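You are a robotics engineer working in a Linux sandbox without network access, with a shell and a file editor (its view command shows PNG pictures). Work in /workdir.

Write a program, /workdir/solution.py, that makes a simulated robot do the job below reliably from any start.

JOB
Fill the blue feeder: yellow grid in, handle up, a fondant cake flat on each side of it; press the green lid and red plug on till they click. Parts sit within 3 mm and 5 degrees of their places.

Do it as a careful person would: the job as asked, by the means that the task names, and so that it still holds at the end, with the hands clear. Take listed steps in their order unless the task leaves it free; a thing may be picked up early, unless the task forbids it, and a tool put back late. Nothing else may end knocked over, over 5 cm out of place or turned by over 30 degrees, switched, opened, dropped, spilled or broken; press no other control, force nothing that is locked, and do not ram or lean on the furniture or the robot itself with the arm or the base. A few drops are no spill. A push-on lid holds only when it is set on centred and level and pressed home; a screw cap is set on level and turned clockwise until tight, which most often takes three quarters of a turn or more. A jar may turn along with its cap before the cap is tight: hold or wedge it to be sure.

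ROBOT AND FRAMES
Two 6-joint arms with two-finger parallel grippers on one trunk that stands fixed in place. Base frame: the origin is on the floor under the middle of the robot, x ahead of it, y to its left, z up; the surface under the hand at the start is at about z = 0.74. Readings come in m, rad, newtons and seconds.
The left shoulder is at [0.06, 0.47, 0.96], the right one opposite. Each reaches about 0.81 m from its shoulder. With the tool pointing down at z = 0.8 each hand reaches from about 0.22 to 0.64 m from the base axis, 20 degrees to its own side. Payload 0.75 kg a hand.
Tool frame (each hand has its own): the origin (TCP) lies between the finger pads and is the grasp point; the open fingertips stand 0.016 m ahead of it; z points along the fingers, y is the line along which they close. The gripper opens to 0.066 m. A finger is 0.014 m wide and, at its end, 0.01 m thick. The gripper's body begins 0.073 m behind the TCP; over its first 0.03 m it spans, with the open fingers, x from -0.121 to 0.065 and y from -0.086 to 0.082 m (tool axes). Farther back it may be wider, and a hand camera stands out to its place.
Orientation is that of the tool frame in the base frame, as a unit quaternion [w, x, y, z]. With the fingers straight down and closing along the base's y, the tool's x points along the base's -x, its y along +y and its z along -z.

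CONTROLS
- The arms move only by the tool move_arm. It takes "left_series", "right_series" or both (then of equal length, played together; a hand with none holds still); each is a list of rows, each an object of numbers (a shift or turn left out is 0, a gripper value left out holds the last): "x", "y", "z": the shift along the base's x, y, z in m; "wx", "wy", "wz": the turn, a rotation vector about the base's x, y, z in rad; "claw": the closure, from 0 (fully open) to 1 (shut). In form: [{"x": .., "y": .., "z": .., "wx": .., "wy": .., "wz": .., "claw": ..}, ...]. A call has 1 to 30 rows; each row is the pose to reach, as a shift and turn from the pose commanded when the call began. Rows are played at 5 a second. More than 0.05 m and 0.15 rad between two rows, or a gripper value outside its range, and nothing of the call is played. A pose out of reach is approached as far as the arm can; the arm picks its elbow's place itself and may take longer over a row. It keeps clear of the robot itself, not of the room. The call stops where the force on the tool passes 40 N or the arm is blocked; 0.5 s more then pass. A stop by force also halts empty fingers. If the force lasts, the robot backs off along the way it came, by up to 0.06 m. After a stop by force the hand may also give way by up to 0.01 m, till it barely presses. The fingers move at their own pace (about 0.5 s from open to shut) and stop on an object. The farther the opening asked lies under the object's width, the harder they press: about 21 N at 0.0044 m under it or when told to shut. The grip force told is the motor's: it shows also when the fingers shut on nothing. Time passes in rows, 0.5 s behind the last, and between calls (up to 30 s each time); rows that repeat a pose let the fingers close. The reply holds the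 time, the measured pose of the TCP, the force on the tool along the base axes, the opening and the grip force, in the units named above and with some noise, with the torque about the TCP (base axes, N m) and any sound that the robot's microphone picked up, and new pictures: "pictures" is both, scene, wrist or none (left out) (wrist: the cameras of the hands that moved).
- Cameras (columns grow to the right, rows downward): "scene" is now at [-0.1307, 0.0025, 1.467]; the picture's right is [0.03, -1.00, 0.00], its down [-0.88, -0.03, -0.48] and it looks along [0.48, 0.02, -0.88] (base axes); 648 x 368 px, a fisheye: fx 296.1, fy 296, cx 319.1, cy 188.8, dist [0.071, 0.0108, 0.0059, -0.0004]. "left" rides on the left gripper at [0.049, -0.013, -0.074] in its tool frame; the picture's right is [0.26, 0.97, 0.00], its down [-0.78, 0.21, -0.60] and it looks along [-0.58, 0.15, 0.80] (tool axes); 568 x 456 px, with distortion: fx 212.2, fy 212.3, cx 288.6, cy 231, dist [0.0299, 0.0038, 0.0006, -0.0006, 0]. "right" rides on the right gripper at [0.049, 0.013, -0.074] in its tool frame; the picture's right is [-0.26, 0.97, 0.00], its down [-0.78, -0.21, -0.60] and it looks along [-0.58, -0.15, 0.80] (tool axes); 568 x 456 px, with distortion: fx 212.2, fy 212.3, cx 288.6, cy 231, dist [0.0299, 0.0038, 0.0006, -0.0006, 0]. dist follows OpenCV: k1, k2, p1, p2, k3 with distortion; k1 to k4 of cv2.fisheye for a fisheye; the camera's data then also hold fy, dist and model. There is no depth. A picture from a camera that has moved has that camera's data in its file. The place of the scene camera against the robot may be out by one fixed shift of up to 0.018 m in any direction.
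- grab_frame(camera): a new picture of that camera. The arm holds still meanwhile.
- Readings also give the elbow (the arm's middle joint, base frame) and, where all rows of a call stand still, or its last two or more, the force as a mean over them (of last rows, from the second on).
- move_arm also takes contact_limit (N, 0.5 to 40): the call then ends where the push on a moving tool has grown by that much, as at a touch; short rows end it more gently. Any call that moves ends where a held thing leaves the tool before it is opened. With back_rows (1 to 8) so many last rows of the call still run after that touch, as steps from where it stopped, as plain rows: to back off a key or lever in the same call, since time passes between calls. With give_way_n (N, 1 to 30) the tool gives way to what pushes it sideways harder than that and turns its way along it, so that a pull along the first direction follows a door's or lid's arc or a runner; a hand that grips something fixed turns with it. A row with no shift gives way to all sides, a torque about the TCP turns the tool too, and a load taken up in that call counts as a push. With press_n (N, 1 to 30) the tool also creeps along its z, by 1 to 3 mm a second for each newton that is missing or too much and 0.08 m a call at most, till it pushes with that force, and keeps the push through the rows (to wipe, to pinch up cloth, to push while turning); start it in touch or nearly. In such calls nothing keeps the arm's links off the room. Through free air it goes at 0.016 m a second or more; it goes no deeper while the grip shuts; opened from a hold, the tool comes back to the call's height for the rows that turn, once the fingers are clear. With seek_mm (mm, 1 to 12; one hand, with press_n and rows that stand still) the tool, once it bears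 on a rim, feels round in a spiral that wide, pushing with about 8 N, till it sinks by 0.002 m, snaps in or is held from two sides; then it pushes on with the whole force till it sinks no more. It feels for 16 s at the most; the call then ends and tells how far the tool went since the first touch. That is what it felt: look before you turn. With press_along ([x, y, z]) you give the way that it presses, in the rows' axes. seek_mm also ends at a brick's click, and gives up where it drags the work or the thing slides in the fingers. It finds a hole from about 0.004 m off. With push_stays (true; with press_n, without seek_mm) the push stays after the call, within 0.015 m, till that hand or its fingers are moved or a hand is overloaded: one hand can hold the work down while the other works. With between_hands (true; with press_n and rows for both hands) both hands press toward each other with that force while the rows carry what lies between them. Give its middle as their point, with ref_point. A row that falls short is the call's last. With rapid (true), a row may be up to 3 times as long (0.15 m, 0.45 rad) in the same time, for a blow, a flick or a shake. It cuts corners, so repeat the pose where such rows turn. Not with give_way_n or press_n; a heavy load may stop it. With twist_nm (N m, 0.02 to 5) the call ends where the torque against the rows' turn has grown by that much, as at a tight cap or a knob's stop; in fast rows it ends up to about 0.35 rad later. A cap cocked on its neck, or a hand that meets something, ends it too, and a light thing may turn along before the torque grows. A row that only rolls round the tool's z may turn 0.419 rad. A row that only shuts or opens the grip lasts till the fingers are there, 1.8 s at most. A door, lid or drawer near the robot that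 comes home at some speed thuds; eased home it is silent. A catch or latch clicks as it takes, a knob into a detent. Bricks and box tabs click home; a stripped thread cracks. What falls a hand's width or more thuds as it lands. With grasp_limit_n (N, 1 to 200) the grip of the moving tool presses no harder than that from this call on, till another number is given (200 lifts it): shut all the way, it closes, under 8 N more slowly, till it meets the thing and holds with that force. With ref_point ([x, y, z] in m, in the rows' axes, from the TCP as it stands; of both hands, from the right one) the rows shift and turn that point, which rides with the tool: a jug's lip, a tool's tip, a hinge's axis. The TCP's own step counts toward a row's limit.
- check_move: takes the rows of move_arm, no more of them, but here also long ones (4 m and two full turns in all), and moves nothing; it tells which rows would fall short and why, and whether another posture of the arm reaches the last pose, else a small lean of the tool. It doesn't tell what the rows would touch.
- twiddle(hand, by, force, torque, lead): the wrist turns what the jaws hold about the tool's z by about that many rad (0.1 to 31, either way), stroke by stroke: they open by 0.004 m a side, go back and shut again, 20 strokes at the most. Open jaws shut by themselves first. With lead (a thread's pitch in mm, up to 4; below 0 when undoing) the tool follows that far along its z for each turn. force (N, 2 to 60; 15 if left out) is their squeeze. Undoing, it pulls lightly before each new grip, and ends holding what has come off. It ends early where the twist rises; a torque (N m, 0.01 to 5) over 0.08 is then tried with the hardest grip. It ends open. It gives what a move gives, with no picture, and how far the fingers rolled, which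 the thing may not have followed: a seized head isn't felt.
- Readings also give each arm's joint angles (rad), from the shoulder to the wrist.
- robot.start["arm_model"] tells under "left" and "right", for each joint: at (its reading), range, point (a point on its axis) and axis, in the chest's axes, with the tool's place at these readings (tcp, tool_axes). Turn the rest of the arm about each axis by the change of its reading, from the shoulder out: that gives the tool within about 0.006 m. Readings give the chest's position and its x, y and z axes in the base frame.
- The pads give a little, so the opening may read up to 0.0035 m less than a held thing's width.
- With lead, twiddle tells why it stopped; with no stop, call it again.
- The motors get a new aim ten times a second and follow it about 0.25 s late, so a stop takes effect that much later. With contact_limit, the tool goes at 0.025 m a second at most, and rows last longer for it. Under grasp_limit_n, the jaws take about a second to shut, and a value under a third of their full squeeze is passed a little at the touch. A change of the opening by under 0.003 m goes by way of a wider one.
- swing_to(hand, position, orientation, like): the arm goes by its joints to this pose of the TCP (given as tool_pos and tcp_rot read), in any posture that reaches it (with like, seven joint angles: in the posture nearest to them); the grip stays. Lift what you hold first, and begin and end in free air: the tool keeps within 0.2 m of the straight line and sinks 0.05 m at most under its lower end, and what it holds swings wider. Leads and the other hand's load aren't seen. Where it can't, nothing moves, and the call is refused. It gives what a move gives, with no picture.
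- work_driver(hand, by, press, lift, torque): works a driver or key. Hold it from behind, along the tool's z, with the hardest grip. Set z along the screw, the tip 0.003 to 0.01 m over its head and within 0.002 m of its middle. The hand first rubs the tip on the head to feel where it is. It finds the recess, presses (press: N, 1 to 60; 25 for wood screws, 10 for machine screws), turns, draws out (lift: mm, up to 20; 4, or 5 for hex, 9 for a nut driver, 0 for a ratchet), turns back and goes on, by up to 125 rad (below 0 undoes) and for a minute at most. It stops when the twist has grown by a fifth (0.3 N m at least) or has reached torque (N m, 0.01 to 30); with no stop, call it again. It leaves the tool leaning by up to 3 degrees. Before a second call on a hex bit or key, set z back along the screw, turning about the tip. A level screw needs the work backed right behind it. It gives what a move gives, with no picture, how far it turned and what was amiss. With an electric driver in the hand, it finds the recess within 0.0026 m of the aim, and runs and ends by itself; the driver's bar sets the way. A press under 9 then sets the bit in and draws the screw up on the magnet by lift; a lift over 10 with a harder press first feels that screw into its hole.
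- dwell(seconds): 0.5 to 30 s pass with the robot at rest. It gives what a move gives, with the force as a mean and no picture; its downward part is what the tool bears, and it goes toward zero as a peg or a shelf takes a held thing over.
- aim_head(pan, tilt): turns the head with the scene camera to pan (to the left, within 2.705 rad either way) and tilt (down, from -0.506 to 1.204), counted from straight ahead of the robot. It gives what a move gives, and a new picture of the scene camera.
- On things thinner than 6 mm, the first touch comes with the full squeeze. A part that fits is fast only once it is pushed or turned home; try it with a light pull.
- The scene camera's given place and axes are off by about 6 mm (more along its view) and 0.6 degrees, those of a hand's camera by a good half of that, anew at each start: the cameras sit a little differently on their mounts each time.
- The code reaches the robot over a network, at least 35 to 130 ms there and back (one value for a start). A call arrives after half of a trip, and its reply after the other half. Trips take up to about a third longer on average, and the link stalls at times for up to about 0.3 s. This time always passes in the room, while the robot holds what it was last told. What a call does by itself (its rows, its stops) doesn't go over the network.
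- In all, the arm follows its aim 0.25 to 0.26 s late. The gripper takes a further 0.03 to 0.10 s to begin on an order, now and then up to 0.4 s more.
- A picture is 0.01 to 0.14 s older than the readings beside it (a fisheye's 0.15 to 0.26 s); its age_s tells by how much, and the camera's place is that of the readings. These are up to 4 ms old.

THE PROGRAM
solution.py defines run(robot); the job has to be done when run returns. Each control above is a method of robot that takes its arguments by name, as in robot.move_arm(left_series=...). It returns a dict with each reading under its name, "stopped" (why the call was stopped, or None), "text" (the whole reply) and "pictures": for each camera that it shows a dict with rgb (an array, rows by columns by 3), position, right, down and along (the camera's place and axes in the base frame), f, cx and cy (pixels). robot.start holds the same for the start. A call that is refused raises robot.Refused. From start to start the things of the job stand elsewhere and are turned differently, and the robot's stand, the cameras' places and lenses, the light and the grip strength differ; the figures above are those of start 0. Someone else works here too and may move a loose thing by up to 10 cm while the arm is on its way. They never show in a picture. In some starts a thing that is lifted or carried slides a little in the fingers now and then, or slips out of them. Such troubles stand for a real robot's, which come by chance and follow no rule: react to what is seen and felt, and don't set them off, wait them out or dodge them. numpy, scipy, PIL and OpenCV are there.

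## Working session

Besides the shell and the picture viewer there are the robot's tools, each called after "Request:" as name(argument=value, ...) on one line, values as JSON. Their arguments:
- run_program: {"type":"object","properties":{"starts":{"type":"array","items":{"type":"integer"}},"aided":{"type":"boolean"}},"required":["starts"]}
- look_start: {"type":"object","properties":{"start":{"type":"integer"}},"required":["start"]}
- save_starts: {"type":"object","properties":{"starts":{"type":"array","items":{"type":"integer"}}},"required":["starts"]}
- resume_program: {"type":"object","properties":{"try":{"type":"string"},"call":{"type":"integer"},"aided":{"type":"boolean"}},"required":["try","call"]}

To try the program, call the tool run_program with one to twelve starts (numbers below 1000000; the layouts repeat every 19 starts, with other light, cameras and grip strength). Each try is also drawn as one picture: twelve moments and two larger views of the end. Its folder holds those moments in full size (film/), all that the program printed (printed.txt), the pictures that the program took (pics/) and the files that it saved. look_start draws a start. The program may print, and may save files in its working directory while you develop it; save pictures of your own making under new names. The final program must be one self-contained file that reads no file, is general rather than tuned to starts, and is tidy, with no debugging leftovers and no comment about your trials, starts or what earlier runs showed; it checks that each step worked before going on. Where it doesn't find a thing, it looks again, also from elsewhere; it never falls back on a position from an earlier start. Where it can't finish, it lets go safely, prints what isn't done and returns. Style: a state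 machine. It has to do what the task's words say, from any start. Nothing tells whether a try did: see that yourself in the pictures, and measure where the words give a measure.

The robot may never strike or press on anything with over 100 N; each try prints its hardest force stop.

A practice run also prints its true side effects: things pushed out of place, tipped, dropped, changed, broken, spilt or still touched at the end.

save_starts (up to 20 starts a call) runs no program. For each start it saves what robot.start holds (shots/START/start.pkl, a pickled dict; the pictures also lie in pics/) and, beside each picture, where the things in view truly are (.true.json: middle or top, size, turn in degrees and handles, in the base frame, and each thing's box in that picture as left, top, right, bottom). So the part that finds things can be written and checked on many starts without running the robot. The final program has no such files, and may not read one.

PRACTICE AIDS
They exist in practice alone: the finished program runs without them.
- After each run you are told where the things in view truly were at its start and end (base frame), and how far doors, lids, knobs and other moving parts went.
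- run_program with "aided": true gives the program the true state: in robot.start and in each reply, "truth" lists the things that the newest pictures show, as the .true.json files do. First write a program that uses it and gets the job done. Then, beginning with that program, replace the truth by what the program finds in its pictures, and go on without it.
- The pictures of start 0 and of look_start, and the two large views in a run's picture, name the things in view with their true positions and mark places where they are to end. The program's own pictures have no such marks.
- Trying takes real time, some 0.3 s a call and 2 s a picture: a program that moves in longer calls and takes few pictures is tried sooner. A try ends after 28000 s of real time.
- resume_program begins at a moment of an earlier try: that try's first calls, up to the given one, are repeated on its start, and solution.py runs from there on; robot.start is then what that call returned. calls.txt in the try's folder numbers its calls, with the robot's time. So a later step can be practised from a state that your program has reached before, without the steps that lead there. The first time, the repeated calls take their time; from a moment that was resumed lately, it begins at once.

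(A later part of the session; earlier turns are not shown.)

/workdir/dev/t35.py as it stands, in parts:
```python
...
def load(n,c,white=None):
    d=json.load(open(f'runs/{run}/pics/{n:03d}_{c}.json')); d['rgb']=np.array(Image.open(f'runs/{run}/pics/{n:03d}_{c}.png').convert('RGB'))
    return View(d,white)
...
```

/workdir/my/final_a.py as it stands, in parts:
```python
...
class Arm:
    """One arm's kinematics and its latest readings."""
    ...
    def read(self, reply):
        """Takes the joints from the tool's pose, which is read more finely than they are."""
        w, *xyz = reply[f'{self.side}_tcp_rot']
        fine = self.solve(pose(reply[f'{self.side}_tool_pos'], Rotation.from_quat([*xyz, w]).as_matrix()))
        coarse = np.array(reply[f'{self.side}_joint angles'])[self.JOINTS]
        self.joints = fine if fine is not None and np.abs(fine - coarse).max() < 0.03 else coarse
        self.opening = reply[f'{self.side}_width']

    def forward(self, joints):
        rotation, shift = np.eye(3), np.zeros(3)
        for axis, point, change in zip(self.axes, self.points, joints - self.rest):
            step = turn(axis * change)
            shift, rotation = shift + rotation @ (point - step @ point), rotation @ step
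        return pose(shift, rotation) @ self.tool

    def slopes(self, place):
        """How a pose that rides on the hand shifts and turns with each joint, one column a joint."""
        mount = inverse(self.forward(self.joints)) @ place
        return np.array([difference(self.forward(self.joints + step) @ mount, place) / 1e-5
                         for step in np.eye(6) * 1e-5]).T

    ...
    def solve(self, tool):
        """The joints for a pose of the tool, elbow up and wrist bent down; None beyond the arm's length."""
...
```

Request:
run_program(starts=[284,269,274], aided=true)

```text
start 284: the program ran to its end; ended at 716 s after 499 calls; force stops 0; side effects: none; picture: runs/060_start284/film.png
truly, at the start (base frame, m): fondant feeder middle [0.527, 0.041, 0.767], turned -91.0 degrees; bee grid middle [0.537, 0.226, 0.762], turned 178.0 degrees; fondant cake middle [0.406, 0.268, 0.759], turned -109.0 degrees; fondant cake middle [0.549, 0.363, 0.759], turned 85.0 degrees; feeder lid middle [0.482, -0.099, 0.754], turned -92.0 degrees; vent plug middle [0.473, -0.208, 0.751], turned 14.0 degrees; kitchen scale tare button middle [0.414, -0.39, 0.759], slid to -0.0 (shut 0.0, open 0.002); kitchen scale middle [0.49, -0.335, 0.749], turned -90.0 degrees
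truly, at the end (base frame, m): fondant feeder middle [0.526, 0.041, 0.767], turned -91.0 degrees; bee grid middle [0.526, 0.04, 0.766], turned 89.0 degrees; fondant cake middle [0.555, 0.043, 0.766], turned 88.0 degrees; fondant cake middle [0.494, 0.042, 0.766], turned 89.0 degrees; feeder lid middle [0.482, -0.099, 0.754], turned -92.0 degrees; vent plug middle [0.473, -0.208, 0.751], turned 14.0 degrees; kitchen scale middle [0.49, -0.335, 0.749], turned -90.0 degrees; wire bow middle [0.698, 0.7, 0.75], turned -90.0 degrees
truly, parts that move: kitchen scale tare button slides from 0 (shut) to 2 (open) mm: -0 at the start, -0 to -0 on the way, -0 at the end; opened carton front flap turns from 0 (shut) to 150 (open) degrees: -0 at the start, -0 to -0 on the way, -0 at the end; opened carton left flap turns from 0 (shut) to 150 (open) degrees: -0 at the start, -0 to -0 on the way, -0 at the end
Not done: the second cake lies off its place; the second cake lies off its place; the second cake lies off its place
t 716.0  grid [-0.3 -0.1 0.6 0.0 -0.3 0.2] TRUE -1.0 -0.0 z767 yaw1 feeder [526, 41, 767];  first cake [0.1 -0.3 0.2 0.0 -0.1 -0.3] TRUE -0.6 0.5 z766 yaw-0 feeder [526, 41, 767];  first cake [-0.3 -0.9 0.2 0.0 -0.1 0.1] TRUE -0.7 -0.7 z766 yaw0 feeder [526, 41, 767];  first cake [1.6 -0.0 0.2 -0.0 -0.1 -0.5] TRUE 1.8 0.9 z766 yaw-1 feeder [526, 41, 767];  first cake [2.4 0.0 0.2 0.0 -0.1 -0.9] TRUE 2.2 0.7 z766 yaw-1 feeder [526, 41, 767];  first cake [0.1 0.1 0.1 0.0 -0.1 -0.5] TRUE -0.8 0.7 z766 yaw-0 feeder [526, 41, 767];  first cake [0.7 -0.4 0.2 0.0 -0.1 -0.2] TRUE 0.4 0.5 z766 yaw0 feeder [526, 41, 767];  second cake [1.3 -2.3 0.1 -0.0 -0.0 -1.0] TRUE 0.6 -2.5 z766 yaw-1 feeder [526, 41, 767];  second cake [1.0 -2.2 0.1 -0.0 -0.0 -1.0] TRUE 0.6 -2.5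 z766 yaw-1 feeder [526, 41, 767];  second cake [0.9 -2.4 0.1 -0.0 0.0 -1.0] TRUE 0.6 -2.5 z766 yaw-1 feeder [526, 41, 767];  second cake [1.0 -2.4 0.1 -0.0 -0.0 -1.0] TRUE 0.6 -2.5 z766 yaw-1 feeder [526, 41, 767];  second cake [1.1 -2.3 0.1 -0.1 -0.0 -0.9] TRUE 0.6 -2.5 z766 yaw-1 feeder [526, 41, 767];  second cake [1.3 0.1 0.1 -0.1 -0.0 -0.7] TRUE 0.9 0.1 z766 yaw-1 feeder [526, 41, 767];  second cake [2.2 -2.2 0.2 -0.1 -0.0 -1.9] TRUE 1.9 -2.4 z766 yaw-1 feeder [526, 41, 767];  second cake [1.8 -2.1 0.1 -0.0 0.1 -2.1] TRUE 1.9 -2.4 z766 yaw-1 feeder [526, 41, 767];  second cake [2.0 -2.1 0.2 -0.0 0.0 -1.9] TRUE 1.9 -1.4 z766 yaw-1 feeder [526, 41, 767];  second cake [2.0 -2.0 0.2 -0.1 0.0 -1.9] TRUE 1.9 -1.4 z766 yaw-1 feeder [526, 41, 767];  second cake [-1.7 -3.5 0.2 -0.0 0.1 -1.1] TRUE -2.2 -3.1 z766 yaw-1 feeder [526, 41, 767];  second cake [0.3 0.3 0.1 -0.0 0.1 -1.4] TRUE -0.3 1.0 z766 yaw-1 feeder [526, 41, 767];  second cake [2.8 1.8 0.1 -0.0 0.1 -1.2] TRUE 2.5 2.5 z766 yaw-1 feeder [526, 41, 767];  second cake [2.8 1.9 0.1 -0.1 0.1 -1.2] TRUE 2.5 2.5 z766 yaw-1 feeder [526, 41, 767];  second cake [2.9 1.9 0.1 -0.1 0.1 -1.3] TRUE 2.5 2.5 z766 yaw-1 feeder [526, 41, 767];  second cake [2.9 2.0 0.1 -0.1 0.0 -1.2] TRUE 2.5 2.5 z766 yaw-1 feeder [526, 41, 767];  review [] [1.2 -0.1 0.0 -0.0 -0.2 -0.1] 0.75

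start 269: the program ran to its end; ended at 599 s after 381 calls; force stops 0; side effects: none; picture: runs/060_start269/film.png
truly, at the start (base frame, m): fondant feeder middle [0.383, -0.11, 0.767], turned -90.0 degrees; bee grid middle [0.432, 0.067, 0.762], turned 0.0 degrees; fondant cake middle [0.394, 0.173, 0.759], turned 2.0 degrees; fondant cake middle [0.4, 0.311, 0.759], turned -171.0 degrees; feeder lid middle [0.382, -0.25, 0.754], turned -93.0 degrees; vent plug middle [0.46, -0.363, 0.751], turned -169.0 degrees; marker pen middle [0.58, -0.02, 0.749], turned -82.0 degrees; kitchen scale middle [0.39, -0.485, 0.749], turned -90.0 degrees; silicone spatula middle [0.61, 0.21, 0.746], turned -86.0 degrees; kitchen scale tare button middle [0.314, -0.54, 0.759], slid to -0.0 (shut 0.0, open 0.002); top wax paper sheet middle [0.664, -0.343, 0.741]; bottom wax paper sheet middle [0.662, -0.347, 0.74]
truly, at the end (base frame, m): fondant feeder middle [0.385, -0.11, 0.767], turned -90.0 degrees; bee grid middle [0.386, -0.11, 0.766], turned 90.0 degrees; fondant cake middle [0.353, -0.11, 0.766], turned 90.0 degrees; fondant cake middle [0.416, -0.11, 0.766], turned -91.0 degrees; feeder lid middle [0.382, -0.25, 0.754], turned -93.0 degrees; vent plug middle [0.46, -0.363, 0.751], turned -169.0 degrees; kitchen scale tare button middle [0.314, -0.54, 0.759], slid to -0.0 (shut 0.0, open 0.002); kitchen scale middle [0.39, -0.485, 0.749], turned -90.0 degrees; wire bow middle [0.598, 0.55, 0.75], turned -90.0 degrees; bottom wax paper sheet middle [0.662, -0.347, 0.74]; middle wax paper sheet middle [0.663, -0.345, 0.741]; top wax paper sheet middle [0.664, -0.343, 0.741]
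truly, parts that move: kitchen scale tare button slides from 0 (shut) to 2 (open) mm: -0 at the start, -0 to -0 on the way, -0 at the end; opened carton front flap turns from 0 (shut) to 150 (open) degrees: -0 at the start, -0 to -0 on the way, -0 at the end; opened carton left flap turns from 0 (shut) to 150 (open) degrees: -0 at the start, -0 to -0 on the way, -0 at the end
carry: the grid hasn't come above its place
approach: the second cake isn't where it was
The feeder is filled and shut.
t 598.7  grid [0.1 1.1 0.8 0.1 -0.2 -0.4] TRUE 1.0 1.0 z767 yaw0 feeder [385, -110, 767];  first cake [-0.7 0.2 -0.2 -0.1 -0.0 -0.2] TRUE -1.0 -0.5 z766 yaw0 feeder [385, -110, 767];  first cake [-0.2 -0.6 -0.2 -0.0 -0.0 0.6] TRUE -0.1 -0.7 z766 yaw0 feeder [385, -110, 767];  first cake [0.0 0.3 -0.3 -0.1 -0.0 -0.5] TRUE -0.7 -0.2 z766 yaw-1 feeder [385, -110, 767];  first cake [-2.0 2.1 -0.3 -0.1 -0.1 -0.3] TRUE -2.2 1.7 z766 yaw0 feeder [385, -110, 767];  first cake [-0.0 -0.9 -0.2 -0.0 -0.0 -0.5] TRUE -0.2 -1.3 z766 yaw0 feeder [385, -110, 767];  first cake [-2.1 0.1 -0.2 -0.1 -0.0 -0.3] TRUE -2.0 -0.5 z766 yaw-1 feeder [385, -110, 767];  first cake [-0.1 -0.6 -0.2 -0.1 -0.0 -0.2] TRUE -0.0 -0.5 z766 yaw0 feeder [385, -110, 767];  second cake [-0.5 0.4 -0.1 0.0 -0.0 -0.3] TRUE 0.0 -0.5 z766 yaw0 feeder [385, -110, 767];  second cake [0.7 -0.5 -0.2 -0.0 -0.1 -0.4] TRUE 0.3 -0.9 z766 yaw-1 feeder [385, -110, 767];  second cake [-2.2 1.3 -0.2 -0.0 -0.1 -1.4] TRUE -2.7 0.6 z766 yaw-1 feeder [385, -110, 767];  second cake [-1.8 -0.0 -0.2 -0.0 -0.1 -1.4] TRUE -1.7 -0.4 z766 yaw-1 feeder [385, -110, 767];  second cake [-2.5 -0.4 -0.2 -0.0 -0.1 -0.7] TRUE -2.8 -1.1 z766 yaw-1 feeder [385, -110, 767];  second cake [-1.3 -0.9 -0.2 -0.0 -0.1 -0.8] TRUE -1.8 -1.1 z766 yaw-1 feeder [385, -110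, 767];  second cake [0.4 0.2 -0.2 -0.0 -0.1 -0.6] TRUE 0.0 -0.5 z766 yaw-1 feeder [385, -110, 767];  review [] [-0.1 -0.3 -0.2 -0.1 0.0 -0.2] 0.29

start 274: the program ran to its end; ended at 562 s after 362 calls; force stops 0; side effects: none; picture: runs/060_start274/film.png
truly, at the start (base frame, m): fondant feeder middle [0.515, 0.052, 0.767], turned -95.0 degrees; bee grid middle [0.49, 0.234, 0.762], turned -89.0 degrees; fondant cake middle [0.624, 0.274, 0.759], turned 81.0 degrees; fondant cake middle [0.536, 0.387, 0.759], turned -176.0 degrees; feeder lid middle [0.501, -0.106, 0.754], turned -88.0 degrees; vent plug middle [0.611, -0.113, 0.751], turned 104.0 degrees; kitchen scale middle [0.49, -0.335, 0.749], turned -90.0 degrees; kitchen scale tare button middle [0.414, -0.39, 0.759], slid to -0.0 (shut 0.0, open 0.002)
truly, at the end (base frame, m): fondant feeder middle [0.515, 0.053, 0.767], turned -95.0 degrees; bee grid middle [0.516, 0.052, 0.766], turned 85.0 degrees; fondant cake middle [0.546, 0.05, 0.766], turned 85.0 degrees; fondant cake middle [0.483, 0.058, 0.766], turned -95.0 degrees; feeder lid middle [0.501, -0.106, 0.754], turned -88.0 degrees; vent plug middle [0.611, -0.113, 0.751], turned 104.0 degrees; kitchen scale middle [0.49, -0.335, 0.749], turned -90.0 degrees; wire bow middle [0.698, 0.7, 0.75], turned -90.0 degrees
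truly, parts that move: kitchen scale tare button slides from 0 (shut) to 2 (open) mm: -0 at the start, -0 to -0 on the way, -0 at the end; opened carton front flap turns from 0 (shut) to 150 (open) degrees: -0 at the start, -0 to -0 on the way, -0 at the end; opened carton left flap turns from 0 (shut) to 150 (open) degrees: -0 at the start, -0 to -0 on the way, -0 at the end
mend: the left arm fell short
The feeder is filled and shut.
t 561.6  grid [-0.8 -1.0 1.1 0.1 -0.4 0.1] TRUE -0.9 -1.1 z767 yaw0 feeder [515, 52, 767];  second cake [-0.3 -0.0 0.1 -0.0 -0.1 -0.5] TRUE 0.2 0.6 z766 yaw0 feeder [515, 52, 767];  second cake [0.8 0.2 0.1 0.0 -0.1 -0.1] TRUE 1.9 0.6 z766 yaw-1 feeder [515, 52, 767];  second cake [1.7 -2.5 0.1 0.0 -0.2 0.0] TRUE 1.9 -2.7 z766 yaw0 feeder [515, 53, 767];  second cake [-0.9 -0.4 0.1 0.0 -0.2 -0.2] TRUE -0.3 0.1 z766 yaw0 feeder [515, 53, 767];  second cake [0.0 -0.7 -0.0 0.0 0.0 -0.5] TRUE -0.0 -0.4 z766 yaw0 feeder [515, 53, 767];  second cake [3.4 -3.4 0.0 0.0 -0.2 -0.2] TRUE 4.5 -3.0 z766 yaw0 feeder [515, 53, 767];  second cake [1.4 0.3 0.1 0.0 -0.1 -0.5] TRUE 2.2 0.8 z766 yaw0 feeder [515, 53, 767];  first cake [1.3 0.3 -0.0 -0.0 0.0 -0.6] TRUE 0.7 0.4 z766 yaw-1 feeder [515, 53, 767];  first cake [-1.2 -0.9 -0.1 0.0 -0.0 0.5] TRUE -1.7 -0.2 z766 yaw0 feeder [515, 53, 767];  first cake [-0.9 -0.2 -0.1 0.0 -0.0 0.4] TRUE -2.0 0.2 z766 yaw1 feeder [515, 53, 767];  first cake [-1.9 0.2 -0.9 -0.9 -0.2 -0.0] TRUE -0.2 1.0 z766 yaw0 feeder [515, 53, 767];  first cake [1.8 0.2 -0.1 -0.0 0.1 -0.6] TRUE 0.8 0.1 z766 yaw0 feeder [515, 53, 767];  first cake [0.4 0.0 -0.0 0.0 -0.0 -0.0] TRUE -0.3 0.4 z766 yaw0 feeder [515, 53, 767];  review [] [2.1 -0.1 -0.0 -0.1 -0.2 -0.4] 1.34
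```

```bash
cd /workdir; grep "plan " runs/060_start284/trace.txt; awk '/FINAL offset second/{c++} c>=1' runs/060_start284/trace.txt | grep -v "see\|==" | cut -c1-200 | head -80
```

```text
  4 plan grid left 18.8 tilt 30 skew 0 seating 0
 48 plan first cake left 3.4 tilt -20 skew 0 seating 0
192 plan second cake left 14.4 tilt 45 skew 0 seating 0
234 FINAL offset second cake [1.3 -2.3 0.1 -0.0 -0.0 -1.0] TRUE 0.6 -2.5 z766 yaw-1 feeder [526, 41, 767]
244    steer 0.3/22 0.5/20 1.5/12 0.5/10 0.2/8 0.5/4 1.1/-4 0.1/-2 [0.1 -0.1 -2.0 -0.4 -1.1 -0.2]
245    press 6 [5.1, -2.7, 5.6] [0.5559, 0.0432, 0.7989]
253    steer 5.0/-10 3.0/-10 2.2/-10 2.5/-10 1.4/-10 1.6/-10 2.0/-10 2.0/-10 0.2/-10 [0.1 0.1 -9.9 -0.5 1.4 -0.1]
256 FINAL offset second cake [1.0 -2.2 0.1 -0.0 -0.0 -1.0] TRUE 0.6 -2.5 z766 yaw-1 feeder [526, 41, 767]
264    steer 1.6/18 1.1/12 0.3/12 0.5/7 1.2/6 0.7/3 0.5/0 [-0.4 -0.6 0.5 -0.7 -0.3 -0.1]
265    press 6 [-5.3, 3.3, 10.2] [0.5555, 0.0437, 0.7989]
269    steer 4.8/-10 1.6/-10 1.6/-10 1.1/-9 0.6/-10 [-0.2 -0.3 -9.7 -0.4 1.7 0.0]
272 FINAL offset second cake [0.9 -2.4 0.1 -0.0 0.0 -1.0] TRUE 0.6 -2.5 z766 yaw-1 feeder [526, 41, 767]
283    steer 2.0/5 1.1/2 1.2/1 0.5/2 0.7/3 0.8/3 0.7/2 0.4/0 [0.5 -0.3 0.0 0.0 -0.9 -0.1]
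284    press 6 [-3.3, 3.0, 10.4] [0.5554, 0.0435, 0.7987]
289    steer 5.0/-10 3.9/-10 2.2/-10 1.1/-10 3.7/-9 0.6/-10 [0.1 -0.3 -9.6 -0.2 1.9 -0.3]
292 FINAL offset second cake [1.0 -2.4 0.1 -0.0 -0.0 -1.0] TRUE 0.6 -2.5 z766 yaw-1 feeder [526, 41, 767]
302    steer 1.3/20 1.2/17 0.8/15 0.3/10 0.5/9 1.0/8 0.2/3 1.2/-3 0.1/-3 [-0.1 0.1 -2.8 -0.8 -0.6 0.2]
303    press 6 [11.7, -5.6, 7.0] [0.556, 0.0433, 0.7986]
307    steer 5.0/-10 1.9/-10 1.6/-9 1.5/-9 0.9/-9 [0.1 0.5 -9.3 -0.2 2.0 0.1]
310 FINAL offset second cake [1.1 -2.3 0.1 -0.1 -0.0 -0.9] TRUE 0.6 -2.5 z766 yaw-1 feeder [526, 41, 767]
310    WANDER [1.4 0.2 0.1 -0.1 -0.0 -0.7]
319    steer 1.5/20 1.2/17 0.2/13 0.1/8 0.2/5 0.8/3 1.1/1 0.3/-0 [-0.2 -0.3 -0.3 -0.6 -1.2 0.2]
320    press 6 [-2.3, 0.0, 7.5] [0.5539, 0.0446, 0.7988]
322    steer 2.4/-10 1.5/-10 0.6/-9 [-0.3 0.1 -9.5 -0.5 0.6 -0.1]
325 FINAL offset second cake [1.3 0.1 0.1 -0.1 -0.0 -0.7] TRUE 0.9 0.1 z766 yaw-1 feeder [526, 41, 767]
325    WANDER [2.3 -2.3 0.1 -0.1 -0.0 -1.9]
335    steer 1.4/21 1.0/21 0.3/17 0.6/14 0.8/12 0.4/7 1.0/1 0.4/2 0.8/1 [1.2 -0.2 0.9 -1.1 -1.8 -0.1]
336    press 6 [3.6, -1.2, 9.5] [0.5555, 0.0441, 0.7986]
339    steer 6.1/-10 4.1/-10 1.9/-9 0.8/-9 [-0.4 -0.1 -9.1 -0.8 2.9 0.0]
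342 FINAL offset second cake [2.2 -2.2 0.2 -0.1 -0.0 -1.9] TRUE 1.9 -2.4 z766 yaw-1 feeder [526, 41, 767]
351    steer 0.5/29 0.4/22 0.4/20 0.4/15 0.4/13 1.3/3 0.3/2 0.3/-0 [-0.4 0.1 -0.3 -0.8 -0.6 -0.1]
352    press 6 [-5.3, 2.4, 10.5] [0.5564, 0.043, 0.7985]
357    steer 5.8/-10 2.3/-9 1.8/-9 1.8/-9 1.7/-9 0.7/-9 [0.1 0.4 -9.1 -0.6 2.4 -0.0]
360 FINAL offset second cake [1.8 -2.1 0.1 -0.0 0.1 -2.1] TRUE 1.9 -2.4 z766 yaw-1 feeder [526, 41, 767]
368    steer 0.5/23 1.2/18 0.8/19 0.3/13 0.9/9 0.4/4 0.5/-0 [-0.7 0.3 -0.2 0.2 -0.1 0.0]
369    press 6 [4.1, -2.0, 9.2] [0.556, 0.0431, 0.7987]
372    steer 5.4/-10 3.3/-9 1.8/-9 0.6/-9 [0.0 0.3 -9.3 -0.9 2.9 0.2]
375 FINAL offset second cake [2.0 -2.1 0.2 -0.0 0.0 -1.9] TRUE 1.9 -1.4 z766 yaw-1 feeder [526, 41, 767]
384    steer 1.1/22 0.2/20 0.4/17 0.3/13 0.5/7 1.1/1 1.2/1 0.2/1 [0.3 0.2 1.2 -0.1 -1.2 0.1]
385    press 6 [2.9, -1.3, 5.5] [0.5539, 0.0442, 0.799]
388    steer 5.6/-10 5.2/-9 1.8/-9 1.0/-9 [-0.2 0.5 -9.3 -1.1 2.9 -0.1]
391 FINAL offset second cake [2.0 -2.0 0.2 -0.1 0.0 -1.9] TRUE 1.9 -1.4 z766 yaw-1 feeder [526, 41, 767]
391    WANDER [-2.1 -3.7 0.2 -0.1 0.0 -1.1]
400    steer 0.3/24 1.0/22 0.4/19 0.5/15 0.6/9 0.9/5 1.0/3 0.3/-1 [-0.5 -0.0 -0.6 -0.4 -0.4 -0.0]
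401    press 6 [-11.3, 6.4, 11.0] [0.5543, 0.0424, 0.7985]
404    steer 8.0/-10 5.4/-9 1.8/-9 0.2/-9 [0.0 0.1 -9.3 0.9 2.4 -0.2]
407 FINAL offset second cake [-1.7 -3.5 0.2 -0.0 0.1 -1.1] TRUE -2.2 -3.1 z766 yaw-1 feeder [526, 41, 767]
415    steer 1.3/28 0.2/23 0.5/19 1.0/13 0.7/6 0.2/5 0.4/-3 [-0.5 0.4 -2.6 0.2 -0.2 0.1]
416    press 6 [-8.1, 4.0, 10.2] [0.557, 0.0435, 0.7985]
422    steer 7.6/-10 2.2/-9 1.5/-9 1.4/-9 2.0/-9 2.0/-9 0.9/-9 [-0.3 0.4 -9.0 1.0 2.1 -0.3]
425 FINAL offset second cake [0.3 0.3 0.1 -0.0 0.1 -1.4] TRUE -0.3 1.0 z766 yaw-1 feeder [526, 41, 767]
425    WANDER [3.0 1.9 0.1 -0.0 0.1 -1.4]
434    steer 0.5/24 1.4/17 1.4/18 0.6/13 0.3/9 0.2/5 1.4/-2 0.4/-0 [-0.6 0.1 -0.0 -0.3 -0.5 -0.2]
435    press 6 [-5.7, 2.6, 7.8] [0.5528, 0.0457, 0.7989]
439    steer 6.6/-10 3.3/-10 2.5/-10 1.6/-10 0.7/-10 [-0.2 0.3 -9.9 -1.3 0.6 -0.1]
442 FINAL offset second cake [2.8 1.8 0.1 -0.0 0.1 -1.2] TRUE 2.5 2.5 z766 yaw-1 feeder [526, 41, 767]
450    steer 1.3/27 0.8/23 1.2/16 1.6/10 1.3/10 0.1/5 0.8/-0 [-1.2 0.4 -0.1 -0.4 0.1 -0.0]
451    press 6 [4.7, -1.9, 9.3] [0.5521, 0.0448, 0.7988]
456    steer 6.1/-10 5.9/-10 2.3/-10 1.2/-9 1.5/-10 0.6/-10 [-0.3 0.1 -9.6 -1.2 0.3 -0.1]
459 FINAL offset second cake [2.8 1.9 0.1 -0.1 0.1 -1.2] TRUE 2.5 2.5 z766 yaw-1 feeder [526, 41, 767]
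468    steer 0.6/26 0.5/24 0.3/21 0.9/15 0.4/13 1.2/4 1.1/5 0.4/0 [0.0 -0.5 0.3 -0.7 -0.4 -0.0]
469    press 6 [10.5, -5.4, 10.2] [0.5511, 0.0446, 0.7986]
473    steer 6.3/-10 5.4/-10 1.8/-10 1.2/-10 0.9/-10 [-0.4 0.3 -9.7 -1.1 0.6 0.0]
476 FINAL offset second cake [2.9 1.9 0.1 -0.1 0.1 -1.3] TRUE 2.5 2.5 z766 yaw-1 feeder [526, 41, 767]
486    steer 0.8/23 0.6/22 0.3/17 0.2/14 0.3/9 1.1/3 1.5/-1 1.0/-1 0.6/-3 [0.2 0.8 -3.4 -0.1 -0.4 0.4]
487    press 6 [-2.9, 1.0, 5.9] [0.5512, 0.0458, 0.7988]
491    steer 6.3/-10 4.3/-10 3.3/-10 1.1/-9 0.8/-10 [-0.2 0.4 -9.9 -1.3 0.2 -0.1]
494 FINAL offset second cake [2.9 2.0 0.1 -0.1 0.0 -1.2] TRUE 2.5 2.5 z766 yaw-1 feeder [526, 41, 767]
495 FINAL offset review [] [1.2 -0.1 0.0 -0.0 -0.2 -0.1] 0.75
```

```bash
cd /workdir; cat > dev/t39.py <<'EOF'
exec(open('/workdir/dev/lib.py').read())
np.set_printoptions(precision=1,suppress=True,linewidth=220)
run,side=sys.argv[1:3]
log=pickle.load(open(f'runs/{run}/log.pkl','rb')); arm=Arm(side,log[0][2])
for i,j in eval(sys.argv[3]):
    arm.read(log[i][2]); q0=arm.joints.copy(); print(run,np.round(q0,2).tolist())
    cmd=np.zeros(6)
    for k in range(i+1,j):
        n,kw,r,_=log[k]; row=kw[side+'_series'][-1]
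        step=np.array([row.get(a,0) for a in ('x','y','z','wx','wy','wz')])
        J=arm.slopes(arm.forward(arm.joints)); cmd+=np.linalg.solve(J,step)
        arm.read(r); J=arm.slopes(arm.forward(arm.joints)); tau=J.T@np.r_[r[side+'_contact_force'],r[side+'_moment']]
        print(k,'dq',(arm.joints-q0)*1e3,'cmd',cmd*1e3,'F',r[side+'_contact_force'],'tau',tau,np.array(r[side+'_tool_pos'])*1e3)
EOF
python3 dev/t39.py 060_start284 left "[(398,406),(413,424),(262,271),(448,458)]"
```

```text
060_start284 [0.52, 1.1, 0.79, 0.83, 1.03, -1.45]
399 dq [ -0.2   2.4   4.1   4.4 -18.6 -17. ] cmd [  0.    6.9   0.1   5.3  -9.4 -11.1] F [-3.9, 1.7, 2.7] tau [ 0.9 -1.   0.1  0.1  0.8 -0. ] [558.1  43.1 805.9]
400 dq [  0.2   8.5   5.8  12.2 -16.6 -22.6] cmd [ -0.   12.    0.2  11.3  -2.3 -14.7] F [-5.5, 2.6, 2.7] tau [ 0.9 -0.9  0.4  0.   0.9 -0. ] [556.2  42.7 802.3]
401 dq [ -0.5  15.6   8.   25.1 -14.  -35.3] cmd [ -0.1  32.1  13.9   1.5  -3.4 -15.2] F [-11.3, 6.4, 11.0] tau [ 1.4 -5.2 -1.   0.9  1.9 -0. ] [554.3  42.4 798.5]
402 dq [-0.2 11.9 10.2 16.8 -9.   2.6] cmd [  0.1  21.   13.3 -12.3   8.8  27. ] F [-4.0, 2.5, 8.7] tau [ 0.2 -5.1 -2.2  1.   0.4 -0. ] [553.4  43.3 799.1]
403 dq [-1.2 12.3 10.3 19.2  1.2  5.8] cmd [  0.1  20.4  14.  -17.2  18.1  37.7] F [-1.2, 0.4, 8.0] tau [ 0.1 -5.2 -2.8  1.1 -0.2 -0. ] [551.7  43.8 799. ]
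404 dq [-0.6 13.1  3.7  6.5 10.3 20.2] cmd [  0.2  20.2  14.4 -20.3  20.6  43.9] F [-5.0, 2.1, 9.2] tau [ 0.9 -5.3 -2.2  1.1  0.6 -0. ] [551.1  44.5 799.1]
405 dq [ -0.5 -15.8   8.9   5.9  11.7  19.3] cmd [  0.7 -60.6  23.9   2.   12.6  22.7] F [9.0, -5.1, -5.8] tau [-1.2  2.4 -0.2 -0.3 -1.6  0.1] [553.6  43.  815.7]
060_start284 [0.52, 1.1, 0.78, 0.83, 1.03, -1.45]
414 dq [ -0.1   0.9   5.2   6.3 -11.1  -9.9] cmd [-0.   7.1 -0.4  2.1 -8.4 -5.8] F [0.0, 0.1, 3.3] tau [ 0.2 -1.9 -0.9  0.3  0.2 -0.1] [556.9  42.9 807.6]
415 dq [  0.3  12.7   4.7   4.9 -17.3 -11. ] cmd [ -0.   14.2  -0.7   3.3 -12.9 -10.7] F [-5.8, 3.2, 2.2] tau [ 1.1 -0.2  1.   0.1  1.5  0. ] [556.5  43.6 800.1]
416 dq [ -1.4  16.9   5.4  15.5 -20.9 -22.7] cmd [ -0.1  35.8  10.4  -7.  -13.3 -10.3] F [-8.1, 4.0, 10.2] tau [ 1.3 -5.3 -1.6  1.   1.4 -0. ] [557.   43.5 798.5]
417 dq [-1.1 15.6  2.7  6.3 -4.7 13.2] cmd [  0.1  24.1  10.8 -18.2   3.4  30.8] F [-4.6, 2.3, 7.6] tau [ 0.6 -4.4 -1.7  0.9  0.5 -0. ] [554.6  44.4 799. ]
418 dq [-0.5 14.5  3.2  2.8 -3.9 29.8] cmd [  0.2  23.7  11.7 -21.7   5.8  44.9] F [-0.4, -0.2, 6.8] tau [ 0.1 -4.7 -2.7  0.9 -0.4 -0.1] [554.3  44.5 799.1]
419 dq [-0.7 14.   4.8  5.  -4.5 30.9] cmd [  0.2  23.5  11.9 -25.    8.   48.2] F [10.8, -7.2, 6.1] tau [-1.1 -6.2 -5.4  1.4 -2.5 -0.1] [554.2  44.5 799.1]
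420 dq [-0.9 12.1  3.4 -5.7  5.4 38.1] cmd [  0.1  23.5  11.8 -28.6  10.   47.4] F [8.4, -3.9, 7.7] tau [-1.5 -6.4 -4.9  1.3 -1.8 -0.1] [553.1  45.8 799.4]
421 dq [-0.2 10.6  5.7 -7.9  2.9 40.1] cmd [  0.2  23.7  11.6 -21.6   1.2  43.5] F [-6.1, 3.4, 7.9] tau [ 0.8 -4.1 -1.2  0.7  1.  -0. ] [553.1  45.8 799.4]
422 dq [ 0.2 11.2  4.5 -8.2  0.4 32.2] cmd [  0.2  23.8  11.5 -18.3  -2.1  39.6] F [2.3, 0.0, 6.3] tau [-0.8 -4.2 -2.5  0.6 -0.3 -0.1] [553.6  45.5 799.4]
423 dq [ -1.8 -12.5  14.4  -2.9   5.1  43.8] cmd [ -0.8 -47.2  19.7  -4.2   6.5  37.4] F [9.7, -4.7, -6.5] tau [-2.   2.4 -0.5 -0.3 -2.2  0. ] [554.5  45.3 811.7]
060_start284 [0.52, 1.09, 0.8, 0.83, 1.0, -1.46]
263 dq [ 0.3  9.4 -4.4  8.4  1.9 -3.5] cmd [-0.   6.7  0.3  6.   6.7 -4.1] F [-4.3, 1.6, 2.3] tau [ 0.9 -0.9  0.1  0.1  0.6 -0. ] [557.   42.6 805.8]
264 dq [ -0.2  11.    1.3  15.5   0.8 -13.8] cmd [-0.  11.3  0.2  0.6  4.  -2.9] F [3.0, -1.0, 2.4] tau [-0.6 -1.9 -1.4  0.3 -0.4 -0. ] [555.9  42.8 803.6]
265 dq [ -0.5  17.3   3.   14.4  -2.6 -10.2] cmd [-0.1 31.  14.6 -9.   3.  -3.7] F [-5.3, 3.3, 10.2] tau [ 0.6 -5.7 -2.2  1.   0.9 -0. ] [555.5  43.7 798.9]
266 dq [-0.1 15.5  7.3 17.8  3.9 10.1] cmd [ 0.2 20.8 12.4  1.4 11.9 20.1] F [-6.1, 3.0, 7.7] tau [ 1.  -4.1 -1.3  0.6  0.9 -0.1] [553.3  43.6 798.9]
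267 dq [-0.6 17.9  4.6 24.3  1.1 12.9] cmd [ 0.3 20.8 12.3  6.6  5.  22.9] F [8.4, -3.5, 5.4] tau [-1.6 -4.9 -4.   0.8 -1.6 -0.1] [554.2  42.9 799.1]
268 dq [-0.1 16.8  7.3 27.3 -0.9 15. ] cmd [ 0.2 20.7 12.5  8.3 13.1 24.5] F [6.9, -4.2, 4.8] tau [-1.  -4.6 -3.8  0.9 -1.8 -0.1] [553.9  42.5 799.2]
269 dq [-0.1 17.5  6.8 27.8  2.7 13.1] cmd [ 0.1 20.7 12.5  3.7 15.4 19.2] F [3.2, -2.2, 5.2] tau [-0.5 -4.2 -3.   0.9 -1.   0. ] [553.2  42.5 799. ]
270 dq [ 0.5 -4.1  2.2 21.  -2.4 21.8] cmd [  1.2 -51.4  14.1  16.4  -1.2  13.3] F [9.1, -4.9, -5.9] tau [-1.4  2.4 -0.3 -0.4 -1.7 -0. ] [557.9  40.7 813.7]
060_start284 [0.52, 1.07, 0.83, 0.85, 1.0, -1.48]
449 dq [-0.7  7.7 -2.1  0.8  7.  -6.4] cmd [-0.   6.9  0.  -2.4  7.8 -3.8] F [-11.1, 5.2, 2.7] tau [ 1.9 -0.   1.8 -0.   2.   0. ] [552.8  44.8 807.8]
450 dq [ 0.1 14.3  1.9  0.9  2.2 -7. ] cmd [-0.  14.1 -0.3  1.7 -2.3 -7. ] F [-4.9, 3.5, 3.7] tau [ 0.6 -1.2  0.4  0.   1.3 -0. ] [551.7  45.3 802.3]
451 dq [ -0.2  22.    0.9   9.2  -4.2 -15.3] cmd [-0.1 35.4 10.9 -8.6 -2.9 -6.6] F [4.7, -1.9, 9.3] tau [-1.  -6.8 -4.5  1.2 -1.  -0.1] [552.1  44.8 798.8]
452 dq [-0.1 20.1  7.1 18.5 -8.4 -6.6] cmd [  0.1  25.1   9.1   8.  -11.6   2.2] F [7.8, -2.5, 4.8] tau [-1.9 -4.2 -3.5  0.7 -1.4 -0.1] [551.7  44.2 799. ]
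453 dq [  0.2  20.3   9.6  26.3 -22.2 -14.4] cmd [  0.1  25.2   9.1  21.  -20.9  -8.9] F [3.6, -2.0, 3.9] tau [-0.5 -3.1 -2.3  0.6 -0.7 -0. ] [553.7  43.3 799. ]
454 dq [ -0.4  20.9  10.6  36.4 -22.1 -21. ] cmd [  0.1  25.2   9.1  29.7 -19.1 -13.6] F [1.6, -1.3, 1.8] tau [-0.2 -1.6 -1.3  0.2 -0.6 -0.1] [553.5  42.6 799.5]
455 dq [ -0.3  25.8   2.5  35.2 -14.9 -15.9] cmd [  0.1  25.2   9.   33.6 -23.1 -15.7] F [-14.7, 8.3, 5.4] tau [ 2.1 -1.   2.  -0.2  2.7 -0.1] [553.1  42.2 799. ]
456 dq [ -0.1  25.5   3.1  35.1 -17.9 -17. ] cmd [  0.1  25.2   9.   34.7 -25.8 -13.7] F [-1.4, 1.7, 3.8] tau [-0.  -2.  -0.7  0.2  0.5 -0.1] [553.5  42.1 799. ]
457 dq [ -1.    5.2   4.9  33.7 -15.5 -15.2] cmd [ -0.7 -40.3  24.   32.1 -26.2 -17.1] F [10.2, -5.8, -6.9] tau [-1.7  2.5 -0.6 -0.3 -2.3  0. ] [555.8  41.4 811.2]
```

```bash
cd /workdir; ls; ls dev; wc -l dev/p*.py solution.py; ls runs 2>/dev/null | tail -5
```

```text
dev
dev_bak1
dev_bak10
dev_bak11
dev_bak2
dev_bak3
dev_bak4
dev_bak5
dev_bak6
dev_bak7
dev_bak8
dev_bak9
my
pics
runs
shots
solution.py
start0
build.py
cal.py
calls.py
ed.py
fin.py
hooks.py
jt.py
kin0.py
lib.py
mont.py
ov.py
ov2.py
ov3.py
p1_geom.py
p2_shapes.py
p2b_parts.py
p3_view.py
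p4_search.py
p5_arm.py
p6_belief.py
p7_plan.py
p8_rig.py
p9_job.py
probe.py
q.py
rp.py
rp2.py
t1.py
t10.py
t11.py
t12.py
t13.py
t14.py
t15.py
t16.py
t17.py
t18.py
t19.py
t2.py
t20.py
t21.py
t22.py
t23.py
t24.py
t25.py
t26.py
t27.py
t28.py
t29.py
t3.py
t30.py
t31.py
t32.py
t33.py
t34.py
t35.py
t36.py
t37.py
t38.py
t39.py
t4.py
t5.py
t6.py
t7.py
t8.py
t9.py
tr.sh
x1.py
x2.py
x3.py
x4.py
xlib.py
   108 dev/p1_geom.py
   107 dev/p2_shapes.py
    34 dev/p2b_parts.py
   246 dev/p3_view.py
    51 dev/p4_search.py
   117 dev/p5_arm.py
   346 dev/p6_belief.py
   273 dev/p7_plan.py
   208 dev/p8_rig.py
   576 dev/p9_job.py
    16 dev/probe.py
  2219 solution.py
  4301 total
059_start269
059_start284
060_start269
060_start274
060_start284
```

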